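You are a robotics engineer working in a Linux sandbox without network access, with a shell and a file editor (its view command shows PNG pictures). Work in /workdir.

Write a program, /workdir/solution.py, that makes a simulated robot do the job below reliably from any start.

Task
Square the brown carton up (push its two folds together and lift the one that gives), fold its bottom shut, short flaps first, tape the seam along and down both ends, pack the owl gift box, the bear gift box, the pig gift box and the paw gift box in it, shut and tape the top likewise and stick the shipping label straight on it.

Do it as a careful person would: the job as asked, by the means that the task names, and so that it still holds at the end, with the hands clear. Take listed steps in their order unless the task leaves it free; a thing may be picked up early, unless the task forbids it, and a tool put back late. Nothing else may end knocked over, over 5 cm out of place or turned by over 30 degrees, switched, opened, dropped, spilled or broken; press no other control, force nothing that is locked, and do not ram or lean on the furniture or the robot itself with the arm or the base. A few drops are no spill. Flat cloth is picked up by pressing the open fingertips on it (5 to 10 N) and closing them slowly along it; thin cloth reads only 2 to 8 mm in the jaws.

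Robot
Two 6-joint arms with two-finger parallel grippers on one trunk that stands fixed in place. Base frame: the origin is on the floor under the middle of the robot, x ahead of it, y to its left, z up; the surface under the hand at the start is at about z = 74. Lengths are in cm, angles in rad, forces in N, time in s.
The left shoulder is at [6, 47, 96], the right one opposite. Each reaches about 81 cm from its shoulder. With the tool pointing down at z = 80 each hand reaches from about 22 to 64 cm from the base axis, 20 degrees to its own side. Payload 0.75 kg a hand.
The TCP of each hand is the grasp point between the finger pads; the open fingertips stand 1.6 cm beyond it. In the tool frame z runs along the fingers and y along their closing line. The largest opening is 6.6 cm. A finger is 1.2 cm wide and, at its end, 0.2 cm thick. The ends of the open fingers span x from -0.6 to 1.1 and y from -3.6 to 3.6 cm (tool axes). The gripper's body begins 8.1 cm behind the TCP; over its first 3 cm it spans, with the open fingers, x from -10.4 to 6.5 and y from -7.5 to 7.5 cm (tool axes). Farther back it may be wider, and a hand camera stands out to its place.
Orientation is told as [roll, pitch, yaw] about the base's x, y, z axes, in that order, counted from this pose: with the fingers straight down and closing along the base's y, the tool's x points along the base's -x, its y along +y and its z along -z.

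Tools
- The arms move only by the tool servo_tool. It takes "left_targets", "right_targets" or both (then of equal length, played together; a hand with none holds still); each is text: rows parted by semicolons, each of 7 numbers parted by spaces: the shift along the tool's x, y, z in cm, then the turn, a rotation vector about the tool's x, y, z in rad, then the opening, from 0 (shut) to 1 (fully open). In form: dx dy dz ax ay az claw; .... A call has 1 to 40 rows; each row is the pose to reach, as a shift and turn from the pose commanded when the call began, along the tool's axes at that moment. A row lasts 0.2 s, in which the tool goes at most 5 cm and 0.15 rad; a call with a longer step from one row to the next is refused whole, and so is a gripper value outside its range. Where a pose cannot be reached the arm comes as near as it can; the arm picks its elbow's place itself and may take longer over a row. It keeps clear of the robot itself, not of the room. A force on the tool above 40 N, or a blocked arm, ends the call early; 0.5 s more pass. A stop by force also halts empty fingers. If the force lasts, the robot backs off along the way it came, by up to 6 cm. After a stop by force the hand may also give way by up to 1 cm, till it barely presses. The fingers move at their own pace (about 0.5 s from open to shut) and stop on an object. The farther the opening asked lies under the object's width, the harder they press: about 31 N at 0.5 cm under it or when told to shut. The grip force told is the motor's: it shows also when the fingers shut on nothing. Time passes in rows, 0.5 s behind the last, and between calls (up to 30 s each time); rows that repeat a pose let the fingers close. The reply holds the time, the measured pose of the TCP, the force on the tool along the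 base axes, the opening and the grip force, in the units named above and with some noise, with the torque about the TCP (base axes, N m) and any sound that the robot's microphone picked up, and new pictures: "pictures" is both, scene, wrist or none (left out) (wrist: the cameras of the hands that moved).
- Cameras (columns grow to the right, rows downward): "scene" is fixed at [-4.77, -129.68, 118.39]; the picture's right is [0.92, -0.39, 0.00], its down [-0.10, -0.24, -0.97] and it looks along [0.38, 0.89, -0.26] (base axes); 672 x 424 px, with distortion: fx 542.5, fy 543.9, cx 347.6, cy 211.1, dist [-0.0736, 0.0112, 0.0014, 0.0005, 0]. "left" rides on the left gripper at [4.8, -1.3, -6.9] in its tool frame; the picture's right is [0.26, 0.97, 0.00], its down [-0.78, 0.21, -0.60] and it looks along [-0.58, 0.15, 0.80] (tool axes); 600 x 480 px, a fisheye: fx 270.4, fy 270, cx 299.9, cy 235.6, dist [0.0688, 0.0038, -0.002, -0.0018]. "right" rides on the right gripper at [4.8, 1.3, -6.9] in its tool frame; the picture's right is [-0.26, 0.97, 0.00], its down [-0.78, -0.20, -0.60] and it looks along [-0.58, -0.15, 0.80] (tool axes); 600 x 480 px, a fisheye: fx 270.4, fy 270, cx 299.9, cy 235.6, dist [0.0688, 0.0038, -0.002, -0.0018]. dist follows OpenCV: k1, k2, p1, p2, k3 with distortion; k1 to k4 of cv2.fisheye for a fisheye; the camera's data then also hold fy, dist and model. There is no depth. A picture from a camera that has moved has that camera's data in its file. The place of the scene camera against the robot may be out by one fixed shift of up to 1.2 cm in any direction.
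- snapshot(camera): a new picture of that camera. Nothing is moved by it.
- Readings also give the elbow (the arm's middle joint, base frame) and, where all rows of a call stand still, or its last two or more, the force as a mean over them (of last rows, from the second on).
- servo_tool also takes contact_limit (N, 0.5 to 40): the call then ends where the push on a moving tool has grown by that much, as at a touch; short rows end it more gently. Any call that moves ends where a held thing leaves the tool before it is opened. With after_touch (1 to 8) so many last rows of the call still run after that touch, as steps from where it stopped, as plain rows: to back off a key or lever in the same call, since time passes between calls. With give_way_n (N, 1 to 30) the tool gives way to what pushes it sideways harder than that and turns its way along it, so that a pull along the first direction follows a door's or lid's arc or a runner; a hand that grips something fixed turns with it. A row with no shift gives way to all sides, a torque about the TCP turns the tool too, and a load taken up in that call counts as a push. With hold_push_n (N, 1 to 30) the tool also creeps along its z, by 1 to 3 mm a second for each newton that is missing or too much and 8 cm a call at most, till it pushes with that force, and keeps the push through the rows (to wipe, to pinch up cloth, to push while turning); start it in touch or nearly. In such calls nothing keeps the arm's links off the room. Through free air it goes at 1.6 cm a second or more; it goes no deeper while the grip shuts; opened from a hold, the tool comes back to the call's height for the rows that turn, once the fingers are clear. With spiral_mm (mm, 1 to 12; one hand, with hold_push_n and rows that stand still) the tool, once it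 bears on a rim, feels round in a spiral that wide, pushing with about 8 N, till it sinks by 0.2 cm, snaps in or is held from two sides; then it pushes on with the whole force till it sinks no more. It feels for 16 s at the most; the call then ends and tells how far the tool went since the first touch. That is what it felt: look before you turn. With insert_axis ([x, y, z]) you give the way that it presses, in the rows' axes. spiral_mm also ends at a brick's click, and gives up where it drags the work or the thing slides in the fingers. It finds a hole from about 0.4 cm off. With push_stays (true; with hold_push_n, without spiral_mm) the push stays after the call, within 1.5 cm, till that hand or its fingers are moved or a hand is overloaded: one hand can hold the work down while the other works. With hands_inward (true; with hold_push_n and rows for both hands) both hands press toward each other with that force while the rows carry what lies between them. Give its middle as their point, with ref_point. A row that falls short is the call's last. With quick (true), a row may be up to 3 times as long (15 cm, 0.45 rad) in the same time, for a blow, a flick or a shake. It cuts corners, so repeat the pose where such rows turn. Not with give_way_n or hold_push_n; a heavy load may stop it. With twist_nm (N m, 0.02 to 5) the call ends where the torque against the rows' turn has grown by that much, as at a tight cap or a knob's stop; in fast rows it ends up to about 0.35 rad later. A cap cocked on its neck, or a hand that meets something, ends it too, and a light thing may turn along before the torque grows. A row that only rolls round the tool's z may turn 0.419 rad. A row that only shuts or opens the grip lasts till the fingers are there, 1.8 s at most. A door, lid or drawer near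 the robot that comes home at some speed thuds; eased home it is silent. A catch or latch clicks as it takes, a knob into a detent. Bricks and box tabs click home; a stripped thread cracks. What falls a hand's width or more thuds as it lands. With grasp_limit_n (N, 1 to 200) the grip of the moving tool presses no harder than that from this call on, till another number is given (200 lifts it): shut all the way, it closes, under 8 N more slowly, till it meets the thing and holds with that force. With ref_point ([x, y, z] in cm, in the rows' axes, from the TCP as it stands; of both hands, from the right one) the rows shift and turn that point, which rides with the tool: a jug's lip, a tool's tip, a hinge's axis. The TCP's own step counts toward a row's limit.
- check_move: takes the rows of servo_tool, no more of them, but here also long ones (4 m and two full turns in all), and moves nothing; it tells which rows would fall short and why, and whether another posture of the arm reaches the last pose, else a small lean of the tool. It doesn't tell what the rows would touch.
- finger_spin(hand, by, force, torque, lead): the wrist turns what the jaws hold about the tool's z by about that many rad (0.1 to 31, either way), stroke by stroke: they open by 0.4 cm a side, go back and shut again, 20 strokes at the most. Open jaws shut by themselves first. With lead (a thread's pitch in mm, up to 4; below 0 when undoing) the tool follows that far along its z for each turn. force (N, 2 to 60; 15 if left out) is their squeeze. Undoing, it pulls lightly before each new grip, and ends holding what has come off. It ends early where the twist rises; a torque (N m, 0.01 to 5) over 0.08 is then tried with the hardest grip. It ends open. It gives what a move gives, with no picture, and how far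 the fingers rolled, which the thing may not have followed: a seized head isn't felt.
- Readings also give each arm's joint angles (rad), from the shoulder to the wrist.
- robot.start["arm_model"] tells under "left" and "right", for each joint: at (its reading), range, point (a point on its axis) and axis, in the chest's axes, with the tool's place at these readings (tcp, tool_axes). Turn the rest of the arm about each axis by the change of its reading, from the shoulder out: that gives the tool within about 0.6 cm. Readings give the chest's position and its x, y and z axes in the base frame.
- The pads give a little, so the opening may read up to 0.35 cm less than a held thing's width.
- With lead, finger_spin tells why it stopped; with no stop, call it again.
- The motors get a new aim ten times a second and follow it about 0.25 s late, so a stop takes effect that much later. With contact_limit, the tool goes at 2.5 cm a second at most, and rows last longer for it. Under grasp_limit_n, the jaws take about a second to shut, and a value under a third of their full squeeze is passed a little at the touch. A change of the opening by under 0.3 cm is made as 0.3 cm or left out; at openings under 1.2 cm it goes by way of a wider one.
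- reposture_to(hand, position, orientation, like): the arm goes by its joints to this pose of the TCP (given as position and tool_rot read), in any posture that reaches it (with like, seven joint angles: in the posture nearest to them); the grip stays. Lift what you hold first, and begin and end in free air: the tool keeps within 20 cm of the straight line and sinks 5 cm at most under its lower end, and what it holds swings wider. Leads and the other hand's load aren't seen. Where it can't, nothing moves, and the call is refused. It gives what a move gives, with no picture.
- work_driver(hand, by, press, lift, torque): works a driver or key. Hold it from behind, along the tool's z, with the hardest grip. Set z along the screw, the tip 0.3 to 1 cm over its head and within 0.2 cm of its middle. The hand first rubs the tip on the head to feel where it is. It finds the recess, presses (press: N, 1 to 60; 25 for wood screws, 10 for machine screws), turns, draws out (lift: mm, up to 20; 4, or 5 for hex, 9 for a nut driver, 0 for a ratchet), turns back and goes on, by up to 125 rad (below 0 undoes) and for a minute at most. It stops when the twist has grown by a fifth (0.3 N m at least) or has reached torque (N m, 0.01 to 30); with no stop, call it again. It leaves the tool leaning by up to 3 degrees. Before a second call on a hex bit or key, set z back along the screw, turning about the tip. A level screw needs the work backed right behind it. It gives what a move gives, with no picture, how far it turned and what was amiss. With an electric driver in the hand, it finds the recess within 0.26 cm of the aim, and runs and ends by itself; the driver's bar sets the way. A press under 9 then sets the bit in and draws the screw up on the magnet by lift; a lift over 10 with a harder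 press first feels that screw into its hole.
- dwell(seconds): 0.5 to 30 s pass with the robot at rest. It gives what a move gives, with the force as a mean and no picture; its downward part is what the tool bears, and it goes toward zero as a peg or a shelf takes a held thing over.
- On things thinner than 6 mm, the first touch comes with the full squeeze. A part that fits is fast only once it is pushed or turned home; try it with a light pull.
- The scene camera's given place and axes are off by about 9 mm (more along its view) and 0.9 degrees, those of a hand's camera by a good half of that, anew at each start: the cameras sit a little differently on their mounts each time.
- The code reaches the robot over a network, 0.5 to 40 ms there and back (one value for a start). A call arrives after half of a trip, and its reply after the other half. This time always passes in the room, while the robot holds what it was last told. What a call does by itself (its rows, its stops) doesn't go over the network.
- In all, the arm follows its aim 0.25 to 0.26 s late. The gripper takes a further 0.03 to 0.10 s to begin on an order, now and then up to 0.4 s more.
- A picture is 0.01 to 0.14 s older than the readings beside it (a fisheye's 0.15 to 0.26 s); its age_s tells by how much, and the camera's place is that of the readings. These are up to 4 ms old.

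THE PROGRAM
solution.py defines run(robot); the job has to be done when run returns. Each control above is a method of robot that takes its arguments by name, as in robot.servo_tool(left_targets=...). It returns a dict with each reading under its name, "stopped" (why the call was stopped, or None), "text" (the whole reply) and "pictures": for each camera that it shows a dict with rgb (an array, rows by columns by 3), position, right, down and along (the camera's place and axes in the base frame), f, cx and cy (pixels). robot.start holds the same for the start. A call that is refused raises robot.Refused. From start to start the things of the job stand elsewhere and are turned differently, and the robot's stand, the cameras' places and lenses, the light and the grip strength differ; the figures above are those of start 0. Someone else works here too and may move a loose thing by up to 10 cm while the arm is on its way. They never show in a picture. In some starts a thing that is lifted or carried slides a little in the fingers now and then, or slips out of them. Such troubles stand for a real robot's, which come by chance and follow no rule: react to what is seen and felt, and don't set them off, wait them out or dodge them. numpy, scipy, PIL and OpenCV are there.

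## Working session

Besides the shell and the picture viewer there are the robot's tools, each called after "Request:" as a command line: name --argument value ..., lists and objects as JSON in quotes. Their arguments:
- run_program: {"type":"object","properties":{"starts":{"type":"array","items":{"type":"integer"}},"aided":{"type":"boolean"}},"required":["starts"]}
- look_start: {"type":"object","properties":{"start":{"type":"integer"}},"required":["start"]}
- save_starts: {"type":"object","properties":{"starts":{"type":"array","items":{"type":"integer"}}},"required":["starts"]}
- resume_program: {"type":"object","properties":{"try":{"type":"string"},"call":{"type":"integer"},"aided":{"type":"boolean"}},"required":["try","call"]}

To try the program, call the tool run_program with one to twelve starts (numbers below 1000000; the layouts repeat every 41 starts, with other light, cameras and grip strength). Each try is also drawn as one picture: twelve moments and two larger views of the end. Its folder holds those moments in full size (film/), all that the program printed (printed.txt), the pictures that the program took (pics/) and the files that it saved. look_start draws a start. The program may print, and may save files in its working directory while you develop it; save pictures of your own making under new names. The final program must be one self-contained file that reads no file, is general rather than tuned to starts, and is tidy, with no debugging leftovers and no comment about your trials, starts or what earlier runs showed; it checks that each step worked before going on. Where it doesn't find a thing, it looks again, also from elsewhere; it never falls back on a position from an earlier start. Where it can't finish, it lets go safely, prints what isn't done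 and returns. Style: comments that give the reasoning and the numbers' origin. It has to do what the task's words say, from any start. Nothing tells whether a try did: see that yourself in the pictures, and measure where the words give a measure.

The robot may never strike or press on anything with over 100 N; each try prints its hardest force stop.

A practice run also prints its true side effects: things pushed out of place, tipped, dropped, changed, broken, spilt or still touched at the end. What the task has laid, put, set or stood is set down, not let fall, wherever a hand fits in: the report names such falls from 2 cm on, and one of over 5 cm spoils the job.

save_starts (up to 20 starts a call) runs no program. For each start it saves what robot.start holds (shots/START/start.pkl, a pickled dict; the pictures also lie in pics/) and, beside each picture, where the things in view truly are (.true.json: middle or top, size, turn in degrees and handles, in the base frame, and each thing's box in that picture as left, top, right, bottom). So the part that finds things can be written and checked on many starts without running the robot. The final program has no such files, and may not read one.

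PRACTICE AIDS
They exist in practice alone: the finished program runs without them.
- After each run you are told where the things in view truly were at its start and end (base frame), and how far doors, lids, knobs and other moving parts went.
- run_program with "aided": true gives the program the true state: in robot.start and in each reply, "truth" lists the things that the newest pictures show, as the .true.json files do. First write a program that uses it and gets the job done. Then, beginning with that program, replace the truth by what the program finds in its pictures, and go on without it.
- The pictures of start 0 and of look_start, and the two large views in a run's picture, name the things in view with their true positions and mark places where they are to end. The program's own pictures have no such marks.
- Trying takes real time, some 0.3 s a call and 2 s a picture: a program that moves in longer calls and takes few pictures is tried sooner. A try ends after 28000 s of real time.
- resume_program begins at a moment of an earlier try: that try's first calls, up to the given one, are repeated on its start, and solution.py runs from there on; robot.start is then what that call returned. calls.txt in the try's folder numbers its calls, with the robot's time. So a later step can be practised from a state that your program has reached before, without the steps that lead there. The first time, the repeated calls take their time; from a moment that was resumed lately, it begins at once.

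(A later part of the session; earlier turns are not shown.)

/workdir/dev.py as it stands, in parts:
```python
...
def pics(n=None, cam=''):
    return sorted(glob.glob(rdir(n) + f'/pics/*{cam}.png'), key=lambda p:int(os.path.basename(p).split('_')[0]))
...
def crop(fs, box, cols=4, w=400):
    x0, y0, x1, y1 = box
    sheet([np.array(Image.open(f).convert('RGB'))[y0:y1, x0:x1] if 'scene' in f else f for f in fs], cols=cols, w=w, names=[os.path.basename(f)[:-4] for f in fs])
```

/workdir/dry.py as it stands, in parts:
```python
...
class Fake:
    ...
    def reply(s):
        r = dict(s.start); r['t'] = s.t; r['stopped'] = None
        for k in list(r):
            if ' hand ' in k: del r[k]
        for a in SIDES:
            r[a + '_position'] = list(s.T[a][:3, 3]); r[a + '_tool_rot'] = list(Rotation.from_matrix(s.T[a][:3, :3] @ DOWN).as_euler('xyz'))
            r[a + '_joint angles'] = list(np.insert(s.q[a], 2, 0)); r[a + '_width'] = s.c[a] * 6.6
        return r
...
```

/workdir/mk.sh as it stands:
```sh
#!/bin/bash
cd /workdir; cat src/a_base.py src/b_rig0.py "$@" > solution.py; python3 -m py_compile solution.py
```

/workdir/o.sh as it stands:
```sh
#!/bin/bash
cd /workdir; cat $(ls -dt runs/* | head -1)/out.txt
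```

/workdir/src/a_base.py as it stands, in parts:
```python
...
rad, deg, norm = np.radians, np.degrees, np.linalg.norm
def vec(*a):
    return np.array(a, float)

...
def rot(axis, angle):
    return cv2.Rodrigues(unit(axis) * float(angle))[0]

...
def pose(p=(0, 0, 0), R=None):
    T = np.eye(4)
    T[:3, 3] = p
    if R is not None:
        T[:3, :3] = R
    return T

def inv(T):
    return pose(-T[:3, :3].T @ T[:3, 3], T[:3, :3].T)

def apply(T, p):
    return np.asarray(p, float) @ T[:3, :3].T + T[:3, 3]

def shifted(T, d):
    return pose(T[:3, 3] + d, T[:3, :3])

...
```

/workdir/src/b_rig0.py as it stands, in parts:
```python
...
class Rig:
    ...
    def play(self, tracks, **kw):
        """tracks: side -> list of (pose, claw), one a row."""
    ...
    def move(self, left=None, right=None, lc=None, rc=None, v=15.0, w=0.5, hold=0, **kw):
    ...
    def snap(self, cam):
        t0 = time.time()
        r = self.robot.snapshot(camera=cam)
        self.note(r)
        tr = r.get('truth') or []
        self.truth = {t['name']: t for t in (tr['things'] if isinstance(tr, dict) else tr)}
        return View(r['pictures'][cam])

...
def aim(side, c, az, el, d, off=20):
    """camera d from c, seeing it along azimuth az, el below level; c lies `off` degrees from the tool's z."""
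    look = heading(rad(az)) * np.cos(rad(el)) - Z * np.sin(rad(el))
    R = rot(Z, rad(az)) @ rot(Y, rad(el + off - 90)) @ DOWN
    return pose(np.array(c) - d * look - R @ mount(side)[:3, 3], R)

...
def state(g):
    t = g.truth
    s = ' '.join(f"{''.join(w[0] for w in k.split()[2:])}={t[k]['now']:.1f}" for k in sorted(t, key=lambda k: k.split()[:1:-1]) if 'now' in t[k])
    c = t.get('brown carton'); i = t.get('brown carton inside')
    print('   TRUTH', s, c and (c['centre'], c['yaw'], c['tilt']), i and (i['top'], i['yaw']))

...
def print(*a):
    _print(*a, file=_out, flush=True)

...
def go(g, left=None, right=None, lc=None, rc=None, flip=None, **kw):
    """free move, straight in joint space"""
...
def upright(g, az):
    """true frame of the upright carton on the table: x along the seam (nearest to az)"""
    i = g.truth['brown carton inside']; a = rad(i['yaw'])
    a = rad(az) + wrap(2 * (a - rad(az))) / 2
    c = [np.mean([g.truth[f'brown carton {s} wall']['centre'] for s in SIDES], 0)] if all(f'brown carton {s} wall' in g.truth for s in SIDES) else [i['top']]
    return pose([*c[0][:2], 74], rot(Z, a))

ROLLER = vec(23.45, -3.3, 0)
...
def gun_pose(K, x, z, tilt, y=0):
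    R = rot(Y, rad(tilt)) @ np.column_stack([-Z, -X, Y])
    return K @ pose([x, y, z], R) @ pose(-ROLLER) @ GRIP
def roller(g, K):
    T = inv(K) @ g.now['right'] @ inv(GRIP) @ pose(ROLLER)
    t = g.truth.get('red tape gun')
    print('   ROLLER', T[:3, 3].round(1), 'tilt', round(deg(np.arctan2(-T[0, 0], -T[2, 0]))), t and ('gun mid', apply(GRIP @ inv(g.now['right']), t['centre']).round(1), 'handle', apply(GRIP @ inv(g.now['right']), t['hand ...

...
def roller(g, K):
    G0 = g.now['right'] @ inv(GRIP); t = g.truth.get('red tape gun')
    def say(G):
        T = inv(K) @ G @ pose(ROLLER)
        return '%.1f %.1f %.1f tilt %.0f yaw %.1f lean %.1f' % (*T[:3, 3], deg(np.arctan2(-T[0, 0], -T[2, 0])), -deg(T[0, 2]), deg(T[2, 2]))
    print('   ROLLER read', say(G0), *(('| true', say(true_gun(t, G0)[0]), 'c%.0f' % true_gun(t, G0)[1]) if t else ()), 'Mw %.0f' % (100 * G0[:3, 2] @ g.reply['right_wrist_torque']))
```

```bash
cd /workdir && ./o.sh | sed 's/ROLLER read.*| true/ true/; s/ r p=.* F=/ F=/' | tr -s ' ' | tr '\n' ' ' | sed 's/#/\n#/g'; python3 -c "
from dev import *
crop(pics(None,'scene')[2:]+pics(None,'left')[-1:],(170,90,410,250),5,340)"
```

```text
restored /workdir/runs/038_start16/cmds.pkl 22 
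#2 t=297 F=2 1 -2 w=2.24 
#3 t=301 F=2 2 4 w=2.24 [ -7. 19.55 10. 0. -12. ]  true -5.6 6.2 19.6 tilt 8 yaw 0.7 lean 1.1 c0 Mw 0 
#4 t=304 F=-1 -1 -7 w=2.24 [-7. 20.55 10. 0. 0. ]  true -5.7 5.0 21.4 tilt 9 yaw 2.7 lean -0.8 c1 Mw -13 
#5 t=308 F=2 2 3 w=2.24 [ -2. 19.55 10. 0. -12. ]  true -0.8 6.6 19.6 tilt 8 yaw 0.9 lean 1.3 c1 Mw -11 
#6 t=310 F=-1 -1 -6 w=2.24 [-2. 20.55 10. 0. 0. ]  true -0.9 5.1 21.9 tilt 9 yaw 3.3 lean -1.3 c1 Mw -13 
#7 t=315 F=-0 -2 1 w=2.18 [ 7. 19.55 10. 0. -12. ]  true 6.6 6.0 19.6 tilt 13 yaw -0.1 lean 0.9 c0 Mw -3 
#8 t=318 F=-1 1 6 w=2.18 [ -3. 19.55 10. 0. -12. ]  true -1.9 6.3 19.6 tilt 10 yaw -0.2 lean 1.0 c0 Mw -20 
#9 t=322 F=0 -2 -0 w=2.18 [ 8. 19.55 10. 0. -12. ]  true 7.4 5.9 19.6 tilt 13 yaw 0.8 lean 0.9 c0 Mw 2 
#10 t=324 F=-0 -0 -4 w=2.18 [ 8. 19.55 -20. 0. -6. ]  true 7.4 6.1 19.6 tilt -18 yaw 2.6 lean 0.1 c0 Mw 3 
#11 t=325 F=-0 1 -3 w=2.18 [ 8. 19.55 -28. 0. -5. ]  true 7.4 6.0 19.9 tilt -26 yaw 3.1 lean -1.0 c1 Mw 14 
#12 t=326 F=-1 0 -2 w=2.18 [ 8. 19.55 -36. 0. -5. ]  true 7.2 5.9 19.7 tilt -34 yaw 2.5 lean -1.1 c0 Mw 20 
#13 t=328 F=1 -0 -1 w=2.17 [ 8. 19.55 -44. 0. -5. ]  true 7.1 5.9 19.8 tilt -41 yaw 2.3 lean -1.9 c1 Mw 16 
#14 t=329 F=4 -1 15 w=2.18 [ 8. 19.55 -52. 0. -5. ]  true 6.8 5.7 21.8 tilt -51 yaw 1.7 lean -1.0 c1 Mw -16 
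#15 t=334 F=-0 -2 -7 w=2.17 [ 4. 22.55 10. 0. 0. ]  true 3.9 6.0 23.8 tilt 13 yaw 1.0 lean 1.9 c0 Mw -20 
#16 t=335 F=-2 -3 -7 w=2.17 
#17 t=339 F=0 -2 3 w=2.17 [ 8. 19.55 10. 0. -12. ]  true 7.2 1.8 19.6 tilt 13 yaw -1.2 lean 3.1 c1 Mw 8 
#18 t=342 F=0 -4 -4 w=2.17  NOTE heard rip [10. 19.55 55. 0. -8. ]  true 11.9 0.7 18.9 tilt 55 yaw -1.5 lean -1.0 c0 Mw -35 
#19 t=343 F=1 -4 -5 w=2.17 [11.3 19.55 62. 0. -8. ]  true 13.1 0.6 18.5 tilt 62 yaw -2.0 lean -2.0 c0 Mw -40 
#20 t=344 F=2 -5 -5 w=2.17 [12.3 19.55 66. 0. -8. ]  true 14.1 0.3 18.3 tilt 65 yaw -1.0 lean -2.0 c0 Mw -44 
#21 t=345 F=0 -1 -3 w=2.17 [12.3 18. 68. 0. -2. ]  true 13.3 0.5 18.3 tilt 70 yaw -1.3 lean -1.9 c1 Mw -42 
#22 t=347 F=-0 -2 -3 w=2.17  NOTE heard rip [12.6 17.5 68. -5. -2. ]  true 12.3 1.0 18.6 tilt 71 yaw -3.0 lean -0.9 c3 Mw -33 
#23 t=348 F=-7 4 5 w=2.26 [12.6 14. 68. -5. -1. ]  true 12.1 1.0 18.7 tilt 80 yaw -0.9 lean 0.0 c0 Mw 75  TRUTH bbf=90.3 fbf=90.2 lbf=90.0 rbf=90.0 ftf=3.5 ltf=-0.1 rtf=0.0 bw=89.2 lw=90.8 rw=90.8 ([30.6, -18.9, 87.1], -36.0, 90) ([35.3, -12.2, 91.6], -36.0) 
#24 t=349 F=-8 8 4 w=2.27 [12.6 14. 60. -5. -1. ]  true 11.7 0.7 18.8 tilt 73 yaw -0.2 lean -0.0 c1 Mw 76 
#25 t=351 F=-9 9 7 w=2.27 [12.6 14. 52. -5. -1. ]  true 11.7 0.6 18.9 tilt 65 yaw 0.8 lean -0.9 c1 Mw 44 
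#26 t=352 F=-10 6 10 w=2.25 [12.6 14. 44. -5. -1. ]  true 11.7 0.6 18.8 tilt 55 yaw 1.2 lean 0.0 c1 Mw 36 
#27 t=353 F=-8 6 14 w=2.2 [12.6 14. 36. -5. -1. ]  true 11.7 0.4 18.9 tilt 45 yaw 1.7 lean -0.1 c1 Mw 37 
#28 t=354 F=-8 5 17 w=2.18 [12.6 14. 28. -5. -1. ]  true 11.6 0.4 18.9 tilt 35 yaw 1.5 lean 0.1 c2 Mw 10 
#29 t=359 F=0 -0 -6 w=2.2  NOTE heard snap [16. 26. 10. 0. 0.]  true 16.7 1.0 27.3 tilt 10 yaw 1.0 lean 2.0 c0 Mw -15  TRUTH bbf=90.3 fbf=90.2 lbf=90.0 rbf=90.0 ftf=1.6 ltf=-0.1 rtf=0.0 bw=89.2 lw=90.8 rw=90.8 ([30.9, -18.9, 87.1], -35.0, 90) ([35.6, -12.2, 91.6], -35.0) 
#30 t=361 l p=38.7 0.5 100.0 e=0.1 0.2 -0.1 er=1 F=3 -2 -0 w=0.0 
#31 t=364 F=-2 1 -7 w=2.18 
#32 t=367 l p=23.7 0.3 100.8 e=0.0 -0.1 0.2 er=1 F=1 -3 1 w=6.57 
```

View /workdir/tmp/a.png

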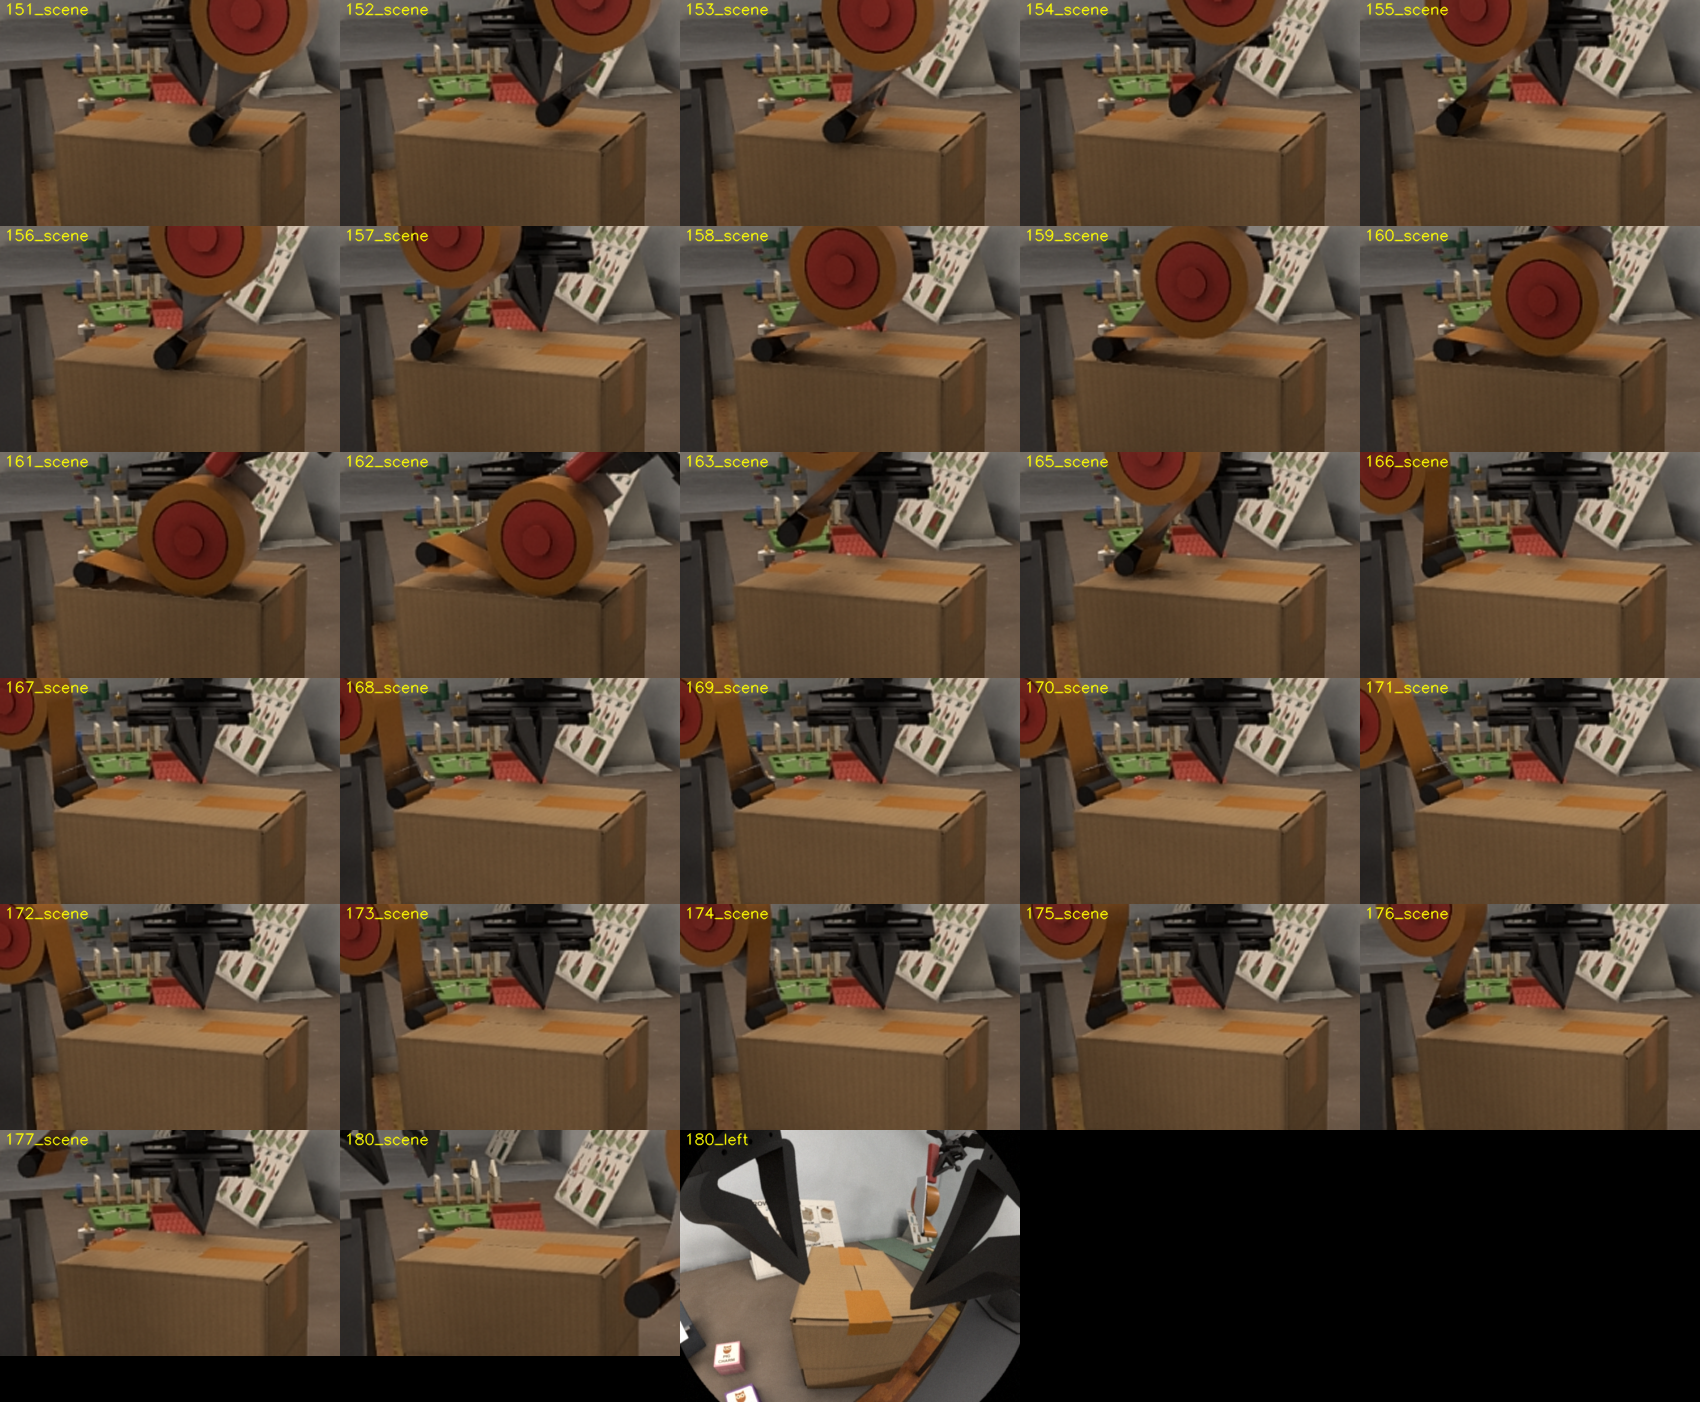

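```bash
cd /workdir && cat >> src/b_rig0.py <<'E'

def to(g, K, *keys, pic='scene', v=0.8, wob=0, **kw):
    """keys: dicts changing x, y, z, t (tilt), fx, fz, b (hand about the grip's pivot), l (all about the roller)"""
    a = dict(g.mem['k']); rows = []
    for ch in (*keys, *([kw] if kw else [])):
        b = {**a, **ch}; d = {k: abs(b[k] - a[k]) for k in a}
        n = int(np.ceil(max(norm([d['x'], d['y'], d['z']]) / v, d['t'] / 3.5, d['b'] / 2, d['l'] / 1, np.hypot(d['fx'], d['fz']) / 2, 1)))
        for i in range(n):
            p = {k: a[k] + (b[k] - a[k]) * (i + 1) / n for k in a}
            G = gun_pose(K, p['x'], p['z'], p['t'], p['y']) @ inv(GRIP) @ pose(ROLLER, rot(Y, -rad(p['l'] + wob * np.sin(len(rows) * np.pi / 2)))) @ pose(-ROLLER)
            T = G @ GRIP @ pose([0, 0, 1.1], rot(Y, rad(p['b']))) @ pose([0, 0, -1.1])
            F = K[:3, :3] @ vec(p['fx'], 0, p['fz'])
            rows.append((T, 0, np.r_[F + 4 * Z, np.cross(apply(G, ROLLER) - T[:3, 3], F) + np.cross(apply(G, [11, 1.5, 0]) - T[:3, 3], 4 * Z)]))
        a = b
    g.mem['k'] = a
    print('>', *keys, kw)
    g.play({'right': rows}, pictures=pic); roller(g, K)
E
cat > o2.sh <<'E'
#!/bin/bash
/workdir/o.sh | sed "s/ROLLER read.*| true/ true/; s/ t=.* r p=.* F=/ F=/; s/[{}']//g; s/: /=/g; s/NOTE heard/**/" | tr '\n' ' ' | tr -s ' ' | sed 's/>/\n>/g'; echo
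E
chmod +x o2.sh
cat > exp/e32.py <<'E'
def main(g):
    global GRIP
    GRIP = g.mem['GRIP']; g.snap('scene'); K = upright(g, 145)
    H = 19.55
    g.mem['k'] = dict(x=-9, y=3.5, z=22, t=10, fx=0, fz=0, b=0, l=0)
    g.move(right=gun_pose(K, -9, 22, 10, 3.5))
    s = lambda *k, **kw: to(g, K, *k, **kw)
    s(dict(z=H), fz=-15)
    s(b=-5); s(b=-10)
    s(x=-5); s(y=2.5); s(x=-1); s(y=4.5); s(x=3); s(x=7)
    s(dict(fz=0), dict(z=H + .7), dict(x=5), dict(z=H), fz=-15); s(x=0)
    s(dict(fz=0), dict(z=H + .7), dict(x=-4), dict(z=H), fz=-15); s(x=-9)
    s(dict(fz=0), z=H + 5); s(z=H + 8); s(z=H + 11); s(z=H + 13)
E
./mk.sh exp/e32.py
```

```text
(no output)
```

Request:
resume_program --try "038_start16" --call 107 --aided true

```text
start 16: the program ran to its end; ended at 333 s after 19 calls; force stops 0; side effects: pk carton back bottom is still touched; pk gun is still touched; picture: runs/040_start16/film.png
truly, at the start (base frame, cm): brown carton middle [40.6, -7.4, 74.2], turned -103.0 degrees; owl gift box middle [35.8, 28.1, 76.1], turned -113.0 degrees; brown carton inside top [36.3, -6.4, 82.3], turned -103.0 degrees; bear gift box middle [26.8, 28.5, 75.6], turned -78.0 degrees; pig gift box middle [41.0, 12.7, 75.7], turned -110.0 degrees; paw gift box middle [31.7, 13.2, 75.4], turned -90.0 degrees; shipping label middle [48.9, 24.8, 81.5], turned -59.0 degrees; label feeder middle [51.1, 26.2, 77.7], turned -59.0 degrees; brown carton left bottom flap middle [32.8, -2.5, 74.8], turned to 0.0 degrees (shut 90.0, open 0.0); brown carton front bottom flap middle [31.7, -5.4, 74.2], turned to 0.0 degrees (shut 90.0, open 0.0); brown carton back bottom flap middle [28.1, -20.9, 75.1], turned to 0.0 degrees (shut 90.0, open 0.0); brown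 carton left wall middle [41.3, -4.5, 74.8], turned to 2.0 degrees (shut 90.0, open 0.0); brown carton right bottom flap middle [27.8, -23.9, 74.5], turned to -0.0 degrees (shut 90.0, open 0.0); brown carton back wall middle [37.0, -23.0, 75.1], turned to 178.0 degrees (shut 90.0, open 0.0); brown carton right wall middle [36.3, -26.0, 74.5], turned to 2.0 degrees (shut 90.0, open 0.0); brown carton left top flap middle [49.8, -6.5, 74.8], turned to 0.0 degrees (shut 90.0, open 0.0)
truly, at the end (base frame, cm): brown carton middle [30.5, -18.9, 87.1], turned -36.0 degrees; owl gift box middle [35.8, 28.1, 76.1], turned -113.0 degrees; brown carton inside top [35.3, -12.3, 91.6], turned -36.0 degrees; bear gift box middle [26.8, 28.5, 75.6], turned -78.0 degrees; pig gift box middle [41.6, 13.6, 75.7], turned -102.0 degrees; paw gift box middle [31.7, 13.2, 75.4], turned -90.0 degrees; shipping label middle [48.0, 25.6, 81.5], turned -65.0 degrees; brown carton back bottom flap middle [37.5, -8.8, 92.2], turned to 90.3 degrees (shut 90.0, open 0.0); brown carton back wall middle [39.8, -5.5, 87.1], turned to 89.2 degrees (shut 90.0, open 0.0); red tape gun middle [41.3, -22.4, 122.4], turned -24.0 degrees; brown carton left bottom flap middle [29.4, -8.0, 91.8], turned to 90.0 degrees (shut 90.0, open 0.0); brown carton right bottom flap middle [40.9, -16.4, 91.8], turned to 90.0 degrees (shut 90.0, open 0.0); brown carton front bottom flap middle [32.9, -15.6, 92.2], turned to 90.3 degrees (shut 90.0, open 0.0); brown carton left wall middle [26.1, -5.7, 87.1], turned to 90.8 degrees (shut 90.0, open 0.0); brown carton back top flap middle [40.0, -5.2, 78.0], turned to -4.3 degrees (shut 90.0, open 0.0); brown carton right wall middle [44.3, -18.7, 87.1], turned to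 90.8 degrees (shut 90.0, open 0.0)
truly, parts that move: brown carton left bottom flap turns from 90 (shut) to 0 (open) degrees: 0 at the start, 0 to 90.1 on the way, 90 at the end; brown carton front bottom flap turns from 90 (shut) to 0 (open) degrees: 0 at the start, 0 to 90.3 on the way, 90.3 at the end; brown carton back bottom flap turns from 90 (shut) to 0 (open) degrees: 0 at the start, 0 to 90.3 on the way, 90.3 at the end; brown carton left wall turns from 90 (shut) to 0 (open) degrees: 2 at the start, 2 to 90.9 on the way, 90.8 at the end; brown carton right bottom flap turns from 90 (shut) to 0 (open) degrees: -0 at the start, -0 to 90 on the way, 90 at the end; brown carton back wall turns from 90 (shut) to 0 (open) degrees: 178 at the start, 89.1 to 178 on the way, 89.2 at the end; brown carton right wall turns from 90 (shut) to 0 (open) degrees: 2 at the start, 2 to 90.9 on the way, 90.8 at the end; brown carton left top flap turns from 90 (shut) to 0 (open) degrees: 0 at the start, 0 to 0 on the way, 0 at the end
```

```bash
cd /workdir && ./o2.sh; python3 -c "
from dev import *
crop(pics(None,'scene')[2:],(170,90,410,250),5,340)"
```

```text
restored /workdir/runs/038_start16/cmds.pkl 22 #2 F=2 1 -2 w=2.24 
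> z=19.55 fz=-15 #3 F=2 1 8 w=2.24 true -7.1 4.8 19.6 tilt 7 yaw 2.6 lean 0.9 c1 Mw -4 
> b=-5 #4 F=0 -0 10 w=2.2 true -7.0 4.6 19.6 tilt 8 yaw -0.8 lean 0.0 c0 Mw -29 
> b=-10 #5 F=0 0 11 w=2.18 true -7.2 4.6 19.6 tilt 9 yaw -0.0 lean 0.2 c2 Mw -32 
> x=-5 #6 F=2 0 10 w=2.17 true -5.4 4.7 19.6 tilt 13 yaw 0.6 lean 0.1 c0 Mw 22 
> y=2.5 #7 F=-1 -3 10 w=2.17 true -5.1 3.6 19.6 tilt 13 yaw 2.1 lean 0.7 c1 Mw 9 
> x=-1 #8 F=2 0 8 w=2.17 true -2.0 3.6 19.6 tilt 14 yaw 0.3 lean 0.1 c0 Mw 26 
> y=4.5 #9 F=2 2 9 w=2.17 true -1.4 5.4 19.6 tilt 13 yaw -0.6 lean -0.3 c2 Mw 7 
> x=3 #10 F=1 -2 8 w=2.17 true 1.4 5.3 19.6 tilt 15 yaw 0.7 lean 0.2 c2 Mw 33 
> x=7 #11 F=0 -2 7 w=2.17 true 5.0 5.2 19.6 tilt 17 yaw 0.4 lean 0.1 c1 Mw 31 
> fz=0 z=20.25 x=5 z=19.55 fz=-15 #12 F=0 1 7 w=2.17 true 4.2 5.4 19.6 tilt 14 yaw 1.5 lean -0.1 c1 Mw -9 
> x=0 #13 F=0 2 10 w=2.17 true 0.6 5.7 19.6 tilt 11 yaw -0.9 lean 0.0 c0 Mw -19 
> fz=0 z=20.25 x=-4 z=19.55 fz=-15 #14 F=2 1 12 w=2.17 true -3.7 5.4 19.6 tilt 12 yaw 0.1 lean 0.0 c0 Mw -4 
> x=-9 #15 F=-3 -0 11 w=2.21 true -6.1 5.1 19.6 tilt 6 yaw -1.6 lean 0.0 c0 Mw -54 
> fz=0 z=24.55 #16 F=-2 -1 -6 w=2.2 true -8.1 4.1 25.5 tilt 9 yaw 0.8 lean -1.9 c0 Mw -14 
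> z=27.55 #17 F=-2 -1 -5 w=2.2 true -8.1 4.2 28.5 tilt 9 yaw 1.0 lean -1.7 c1 Mw -15 
> z=30.55 #18 F=-1 -2 -7 w=2.2 true -8.4 4.3 31.5 tilt 10 yaw 1.9 lean -1.8 c0 Mw -14 
> z=32.55 #19 F=-1 -2 -7 w=2.2 true -8.4 4.1 33.6 tilt 10 yaw -0.9 lean -2.2 c0 Mw -14 
```

View /workdir/tmp/a.png

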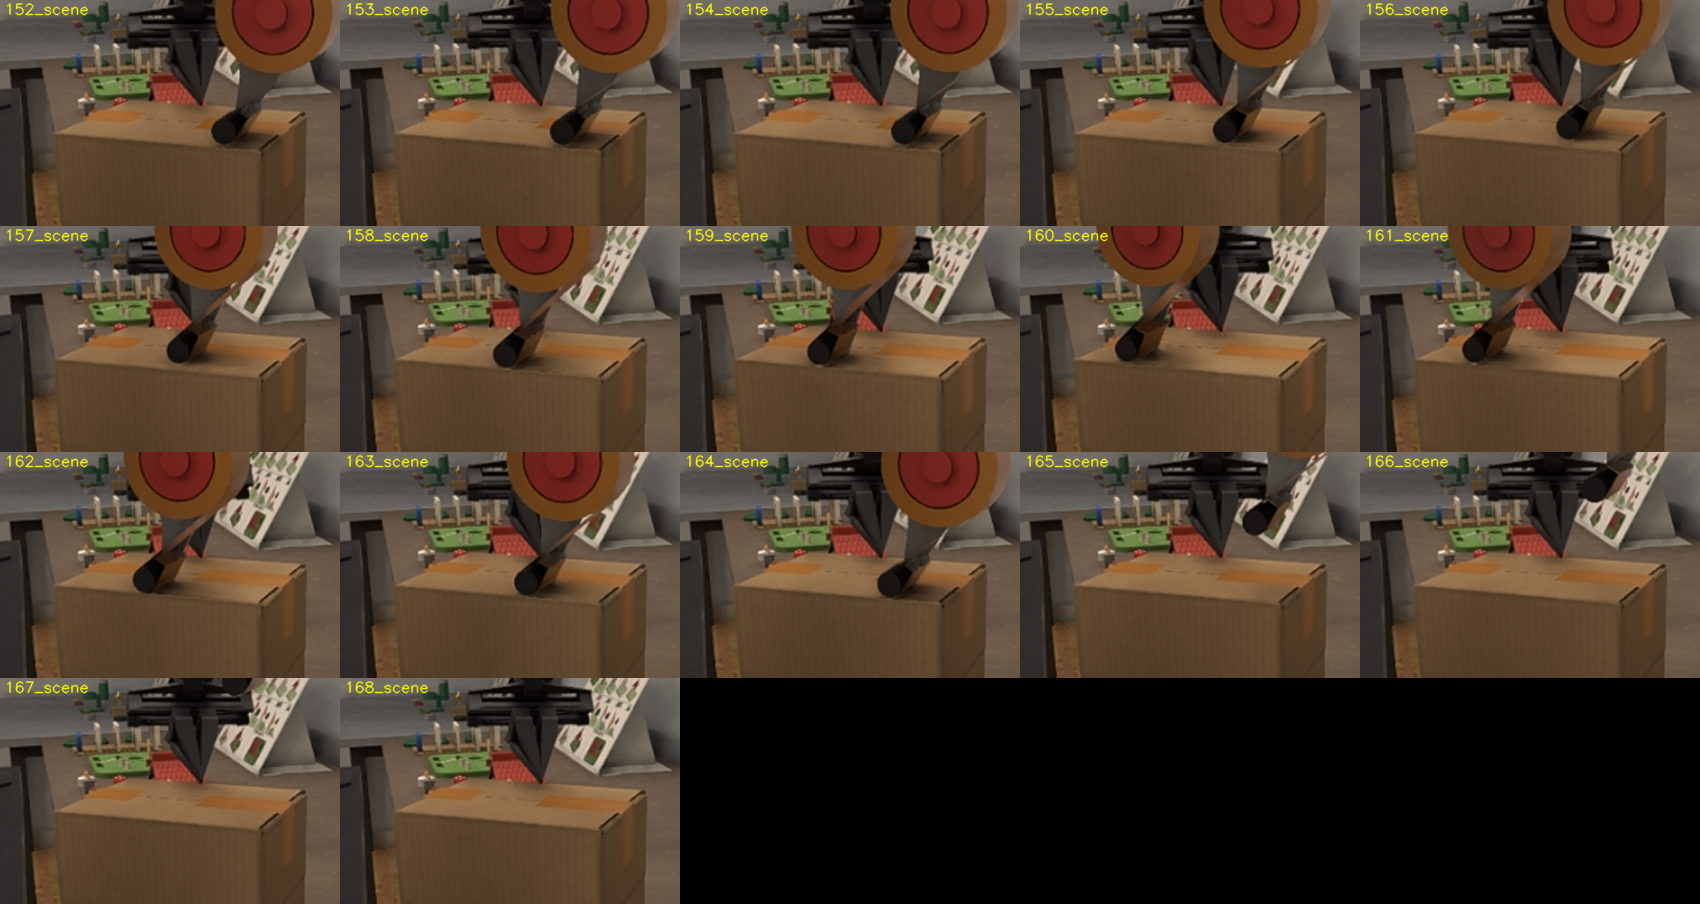

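```bash
cd /workdir && for r in 029 030 031 032 033 034; do echo "== $r"; cat runs/${r}_*/out.txt | grep -v TRUTH | grep -v ' l p=' | sed "s/ROLLER read.*| true/ true/; s/ t=.* r p=.* F=/ F=/; s/NOTE heard/**/; s/('gun mid.*//; s/ w=2.*//; s/ROLLER/R/" | tr '\n' ' ' | tr -s ' ' | sed 's/#/\n#/g' | grep -E 'R |true|\*\*' | head -22; echo; done
```

```text
== 029
#1 F=1 -1 -5 R [-16.7 0.6 19.1] tilt -7 
#2 F=4 0 -4 R [-14.7 0.6 13.2] tilt -6 
#3 F=6 -1 -3 R [-11.8 1. 13.2] tilt -4 
#4 F=3 -0 -6 R [-11.6 0.8 17.1] tilt -5 
#5 F=-3 -1 -5 R [-11.4 0.7 19.7] tilt -6 
#6 F=6 -1 -1 R [-10.5 0.9 19.3] tilt 3 
#7 F=3 2 2 R [ 0. 0.4 20.1] tilt -1 

== 030
#3 F=-0 -1 2 ** rip R [-8.7 -0.3 19.9] tilt -2 
#5 F=4 0 1 ** rip R [-5.9 -0. 19.9] tilt -1 
#7 F=1 1 6 R [-5.4 -0.6 19.8] tilt 9 
#9 F=2 2 3 NOTE right hand out of reach, approached as far as the arm can row 6 (row 6: joint 6 at its end (1 is at the shoulder); short by 0.4 cm and 0.017 rad) R [-4.8 -0.5 19.5] tilt 17 
#11 F=1 -0 5 NOTE right hand out of reach, approached as far as the arm can row 1 (row 1: joint 6 at its end (1 is at the shoulder); short by 0.7 cm and 0.017 rad) R [-4.7 -0.4 19.5] tilt 17 
#13 F=-2 -2 -2 NOTE right hand out of reach, approached as far as the arm can row 2 (row 2: joint 6 at its end (1 is at the shoulder); short by 0.9 cm and 0.017 rad) ** rip R [-3.8 0.1 19.5] tilt 17 

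== 031
#4 F=1 -2 8 R [-44.9 10.9 2.7] tilt 90 
#5 F=1 -0 -6 R [-44.7 11.2 5.9] tilt 88 
#6 F=1 -0 -5 R [-44.9 11. 25.7] tilt 88 R [-45. 11. 25.7] tilt 88 
#9 F=-2 -1 -5 R [-18.8 0.7 19.6] tilt -11 

== 032
#1 F=6 0 -2 R [-17.1 0. 19.9] tilt -11 
#3 F=7 -1 -3 R [-12.6 0.4 13. ] tilt -13 
#4 F=2 2 0 ** rip, rip R [-2.1 -0.2 19.8] tilt -1 
#9 F=-0 -4 -6 ** rip, rip, rip R [12.5 0.1 19.2] tilt 39 
#10 F=-2 1 -2 ** snap R [12.4 0.1 12.8] tilt 53 
#11 F=-2 5 -4 R [12.7 0.2 12.4] tilt 39 
#12 F=-3 5 -1 R [13.7 0.2 13.2] tilt 23 
#13 F=-1 -3 -6 R [15.2 0.2 12.6] tilt 25 

== 033
#1 F=7 -1 -3 (-10.5, 14, -14, 0) R [-12.5 0.5 13. ] tilt -13 
#3 F=-1 -4 -6 (-10.5, 14.5, -14, 8) R [-12.5 0.5 13.7] tilt -12 
#5 F=7 -2 -3 (-10.5, 15, -14, -8) R [-12.4 0.7 13.9] tilt -12 
#7 F=8 -2 -4 ** rip (-8.0, 15.5, -14, 0) R [-11. 0.6 14.3] tilt -12 
#8 F=-1 -1 -5 (-10, 16, -32, 0) R [-11.5 0.4 15.1] tilt -31 
#9 F=-1 -2 -6 (-10, 17.5, -32, 0) R [-11.4 0.4 16.7] tilt -31 
#10 F=-6 -1 -7 (-17, 19, -20, 0) R [-17.1 0.2 18.4] tilt -21 

== 034
#1 F=-6 -1 -5 [-15. 14. -40. 0. 0.] R [-15.1 0.3 14.2] tilt -41 
#2 F=10 -2 -5 ** rip [-12.6 14. -40. 4. 0. ] R [-12.6 0.6 13.7] tilt -41 
#3 F=8 -3 -5 [-12.6 14. -40. 7. 0. ] R [-11.6 1. 14.1] tilt -42 
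#4 F=7 -4 -6 [-12.6 18.3 -40. 7. 2. ] R [-11.3 1.1 18.6] tilt -42 
#5 F=2 2 1 ** snap [-2. 19.55 10. 2. -8. ] R [ 0. 1.1 18.7] tilt 7 
#9 F=-0 -3 -5 [11.3 19.55 45. 2. -8. ] R [13.9 0.7 17.7] tilt 41 
#10 F=1 -3 -4 [12.6 18.3 68. -7. -2. ] R [ 9.4 1. 18.9] tilt 69 
#11 F=-3 5 3 [12.6 14. 68. -7. -2. ] R [ 9.8 0.8 16.6] tilt 73 
#12 F=-4 9 3 [12.6 14. 60. -7. -2. ] R [ 9.6 0.7 16.2] tilt 66 
#13 F=-5 10 5 [12.6 14. 52. -7. -2. ] R [ 9.7 0.6 16.4] tilt 57 
#14 F=-4 9 6 [12.6 14. 44. -7. -2. ] R [ 9.1 0.4 16.5] tilt 50 
#15 F=-1 4 -4 [12.6 14. 36. -7. -2. ] R [ 7.6 1.2 14.6] tilt 41 
#16 F=-1 4 -2 [12.6 14. 28. -7. -2. ] R [ 7.7 1.3 14.4] tilt 33 
#17 F=0 1 -6 [16. 26. 10. 0. 0.] R [16. 0.2 26.4] tilt 10 
```

```bash
cd /workdir && tail -2 runs/040_start16/calls.txt | cut -c1-100; cat > exp/e33.py <<'E'
def main(g):
    global GRIP
    GRIP = g.mem['GRIP']; g.snap('scene'); K = upright(g, 145)
    H = 19.55
    s = lambda *k, **kw: to(g, K, *k, **kw)
    s(dict(x=-3, y=2.5, z=H + 1), dict(z=H), fz=-15)
    for y in (1.8, 1.2, .6, 0, -.6, -1):
        s(y=y)
        if 'heard' in g.reply: break
    else:
        for x in (-5, -7, -9, -11):
            s(x=x)
            if 'heard' in g.reply: break
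    s(y=-1); s(x=0)
    s(dict(fz=0), dict(z=H + .7), dict(x=1), dict(z=H), fz=-15); s(x=3); s(x=5)
    s(dict(fz=0), dict(z=H + .7), dict(x=9), dict(z=H), fz=-15); s(x=11); s(x=3); s(x=11)
    s(dict(fz=0), z=H + 3); s(z=H + 5); s(z=H + 8); s(z=H + 11); s(z=H + 13)
E
./mk.sh exp/e33.py
```

```text
125 331.4 s servo_tool
126 332.5 s servo_tool
```

Request:
resume_program --try "040_start16" --call 123 --aided true

```text
start 16: the program ran to its end; ended at 365 s after 20 calls; force stops 0; side effects: pk carton back bottom is still touched; pk gun is still touched; picture: runs/041_start16/film.png
truly, at the start (base frame, cm): brown carton middle [40.6, -7.4, 74.2], turned -103.0 degrees; owl gift box middle [35.8, 28.1, 76.1], turned -113.0 degrees; brown carton inside top [36.3, -6.4, 82.3], turned -103.0 degrees; bear gift box middle [26.8, 28.5, 75.6], turned -78.0 degrees; pig gift box middle [41.0, 12.7, 75.7], turned -110.0 degrees; paw gift box middle [31.7, 13.2, 75.4], turned -90.0 degrees; shipping label middle [48.9, 24.8, 81.5], turned -59.0 degrees; label feeder middle [51.1, 26.2, 77.7], turned -59.0 degrees; brown carton left bottom flap middle [32.8, -2.5, 74.8], turned to 0.0 degrees (shut 90.0, open 0.0); brown carton front bottom flap middle [31.7, -5.4, 74.2], turned to 0.0 degrees (shut 90.0, open 0.0); brown carton back bottom flap middle [28.1, -20.9, 75.1], turned to 0.0 degrees (shut 90.0, open 0.0); brown carton left wall middle [41.3, -4.5, 74.8], turned to 2.0 degrees (shut 90.0, open 0.0); brown carton right bottom flap middle [27.8, -23.9, 74.5], turned to -0.0 degrees (shut 90.0, open 0.0); brown carton back wall middle [37.0, -23.0, 75.1], turned to 178.0 degrees (shut 90.0, open 0.0); brown carton right wall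 middle [36.3, -26.0, 74.5], turned to 2.0 degrees (shut 90.0, open 0.0); brown carton left top flap middle [49.8, -6.5, 74.8], turned to 0.0 degrees (shut 90.0, open 0.0)
truly, at the end (base frame, cm): brown carton middle [30.5, -18.9, 87.1], turned -36.0 degrees; owl gift box middle [35.8, 28.1, 76.1], turned -113.0 degrees; brown carton inside top [35.3, -12.3, 91.6], turned -36.0 degrees; bear gift box middle [26.8, 28.5, 75.6], turned -78.0 degrees; pig gift box middle [41.6, 13.6, 75.7], turned -102.0 degrees; paw gift box middle [31.7, 13.2, 75.4], turned -90.0 degrees; shipping label middle [48.0, 25.6, 81.5], turned -65.0 degrees; brown carton back bottom flap middle [37.5, -8.8, 92.2], turned to 90.3 degrees (shut 90.0, open 0.0); brown carton back wall middle [39.9, -5.5, 87.1], turned to 89.2 degrees (shut 90.0, open 0.0); red tape gun middle [28.2, -6.1, 122.8], turned -24.0 degrees; brown carton left bottom flap middle [29.4, -8.0, 91.8], turned to 90.0 degrees (shut 90.0, open 0.0); brown carton right bottom flap middle [40.9, -16.4, 91.8], turned to 90.0 degrees (shut 90.0, open 0.0); brown carton front bottom flap middle [32.9, -15.6, 92.2], turned to 90.3 degrees (shut 90.0, open 0.0); brown carton left wall middle [26.1, -5.7, 87.1], turned to 90.8 degrees (shut 90.0, open 0.0); brown carton back top flap middle [40.0, -5.2, 78.0], turned to -4.1 degrees (shut 90.0, open 0.0); brown carton right wall middle [44.3, -18.7, 87.1], turned to 90.8 degrees (shut 90.0, open 0.0)
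truly, parts that move: brown carton left bottom flap turns from 90 (shut) to 0 (open) degrees: 0 at the start, 0 to 90.1 on the way, 90 at the end; brown carton front bottom flap turns from 90 (shut) to 0 (open) degrees: 0 at the start, 0 to 90.3 on the way, 90.3 at the end; brown carton back bottom flap turns from 90 (shut) to 0 (open) degrees: 0 at the start, 0 to 90.3 on the way, 90.3 at the end; brown carton left wall turns from 90 (shut) to 0 (open) degrees: 2 at the start, 2 to 90.9 on the way, 90.8 at the end; brown carton right bottom flap turns from 90 (shut) to 0 (open) degrees: -0 at the start, -0 to 90 on the way, 90 at the end; brown carton back wall turns from 90 (shut) to 0 (open) degrees: 178 at the start, 89.1 to 178 on the way, 89.2 at the end; brown carton right wall turns from 90 (shut) to 0 (open) degrees: 2 at the start, 2 to 90.9 on the way, 90.8 at the end; brown carton left top flap turns from 90 (shut) to 0 (open) degrees: 0 at the start, 0 to 0 on the way, 0 at the end
```

```bash
cd /workdir && ./o2.sh; python3 -c "
from dev import *
crop(pics(None,'scene')[2:],(190,130,400,230),5,340)"
```

```text
restored /workdir/runs/040_start16/cmds.pkl 16 
> x=-3, y=2.5, z=20.55 z=19.55 fz=-15 #2 F=0 1 13 w=2.18 true -2.1 3.0 19.6 tilt 10 yaw 1.7 lean -0.8 c1 Mw -13 
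> y=1.8 #3 F=-2 -2 9 w=2.18 true -2.0 2.8 19.6 tilt 10 yaw 1.9 lean 0.7 c1 Mw -12 
> y=1.2 #4 F=-2 -3 8 w=2.18 true -2.1 2.2 19.6 tilt 10 yaw 2.1 lean 0.9 c0 Mw -24 
> y=0.6 #5 F=-2 -2 10 w=2.18 true -2.1 1.6 19.6 tilt 10 yaw -0.5 lean 0.6 c1 Mw -21 
> y=0 #6 F=-2 -2 10 w=2.18 ** rip true -2.2 1.5 19.6 tilt 11 yaw 3.4 lean 2.1 c1 Mw -18 
> y=-1 #7 F=-2 -2 10 w=2.18 true -2.1 1.2 19.7 tilt 11 yaw -1.1 lean 4.1 c2 Mw -21 
> x=0 #8 F=1 -2 9 w=2.18 ** rip true -1.3 1.4 19.6 tilt 15 yaw 1.6 lean 5.0 c0 Mw 32 
> fz=0 z=20.25 x=1 z=19.55 fz=-15 #9 F=0 1 11 w=2.18 ** rip true 0.8 0.3 19.6 tilt 14 yaw 0.7 lean 2.1 c1 Mw 6 
> x=3 #10 F=0 -2 8 w=2.18 true 1.0 0.4 19.7 tilt 16 yaw 0.8 lean 1.7 c1 Mw 43 
> x=5 #11 F=-0 -2 8 w=2.17 ** rip true 3.0 0.1 19.7 tilt 16 yaw -1.3 lean 1.1 c0 Mw 36 
> fz=0 z=20.25 x=9 z=19.55 fz=-15 #12 F=0 0 8 w=2.17 ** rip, rip true 8.4 -0.4 19.6 tilt 14 yaw -0.8 lean -0.2 c1 Mw -12 
> x=11 #13 F=1 -2 6 w=2.17 true 9.2 -0.5 19.6 tilt 16 yaw -2.2 lean -0.1 c2 Mw 31 
> x=3 #14 F=-2 2 8 w=2.18 ** rip true 3.9 0.1 19.6 tilt 11 yaw 0.6 lean 0.3 c1 Mw -29 
> x=11 #15 F=1 -2 5 w=2.17 ** rip true 9.1 -0.4 19.5 tilt 16 yaw -0.4 lean 0.1 c0 Mw 29 
> fz=0 z=22.55 #16 F=-1 -3 -6 w=2.17 ** rip true 10.8 -1.8 23.7 tilt 14 yaw 0.2 lean -2.9 c1 Mw -15 
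> z=24.55 #17 F=-0 -3 -6 w=2.17 true 10.9 -1.8 25.9 tilt 13 yaw 0.1 lean -3.1 c1 Mw -16 
> z=27.55 #18 F=-0 -3 -7 w=2.17 ** snap true 10.8 -1.7 28.9 tilt 13 yaw 0.1 lean -2.9 c1 Mw -12 
> z=30.55 #19 F=0 -4 -7 w=2.17 true 10.9 -1.6 31.9 tilt 13 yaw 0.1 lean -3.1 c1 Mw -16 
> z=32.55 #20 F=-1 -3 -8 w=2.17 true 11.0 -1.6 33.9 tilt 13 yaw -0.8 lean -3.0 c0 Mw -19 
```

View /workdir/tmp/a.png

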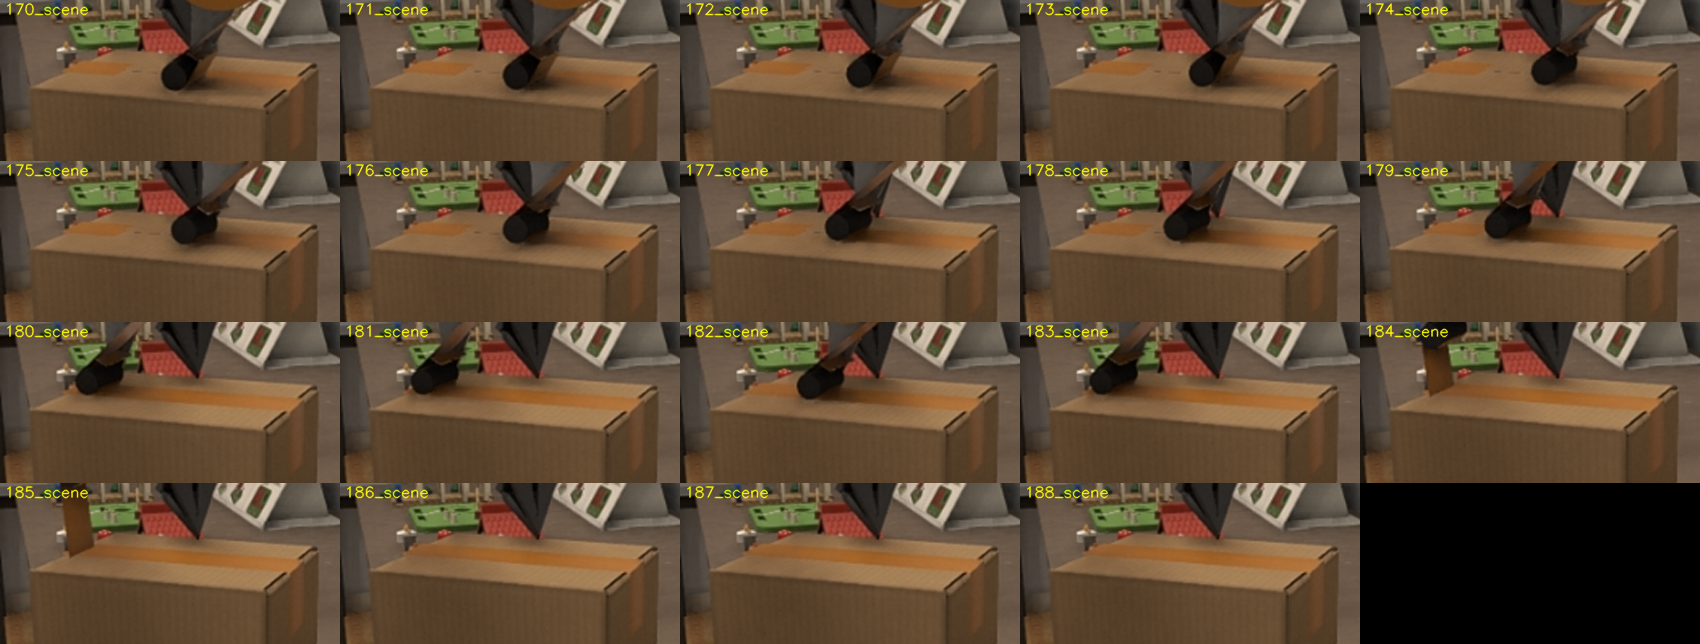

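```bash
cd /workdir
cat > exp/e34.py <<'E'
def main(g):
    global GRIP
    GRIP = g.mem['GRIP']; g.snap('scene'); K = upright(g, 145)
    H = 19.55
    s = lambda *k, **kw: to(g, K, *k, **kw)
    s(y=-.5, x=10, t=35, fz=-12)
    s(x=12, t=40, fz=-10)
    s(x=13, t=45, fz=-4)
    s(dict(x=14.3, t=62, fz=0, z=19), z=16.6)
    s(dict(x=12.6), fx=-5)
    s(fx=-7)
    s(z=15); s(z=13)
    for t in (55, 48, 41, 34, 27, 20):
        s(t=t, fx=-4)
        if 'snap' in g.reply.get('heard', ''): break
    else:
        s(z=12); s(z=11); s(z=10)
    s(dict(fx=0), x=16); s(z=26, t=10); state(g)
    g.move(left=shifted(g.cmd['left'], [0, 0, 8]))
    g.move(right=[gun_pose(K, 5, 26, 0, 10), gun_pose(K, -22, 22, 0, 22)])
    go(g, left=aim('left', apply(K, [11, 0, 16]), -55, 35, 20, 15), lc=1, pictures='both')
E
./mk.sh exp/e34.py
```

```text
(no output)
```

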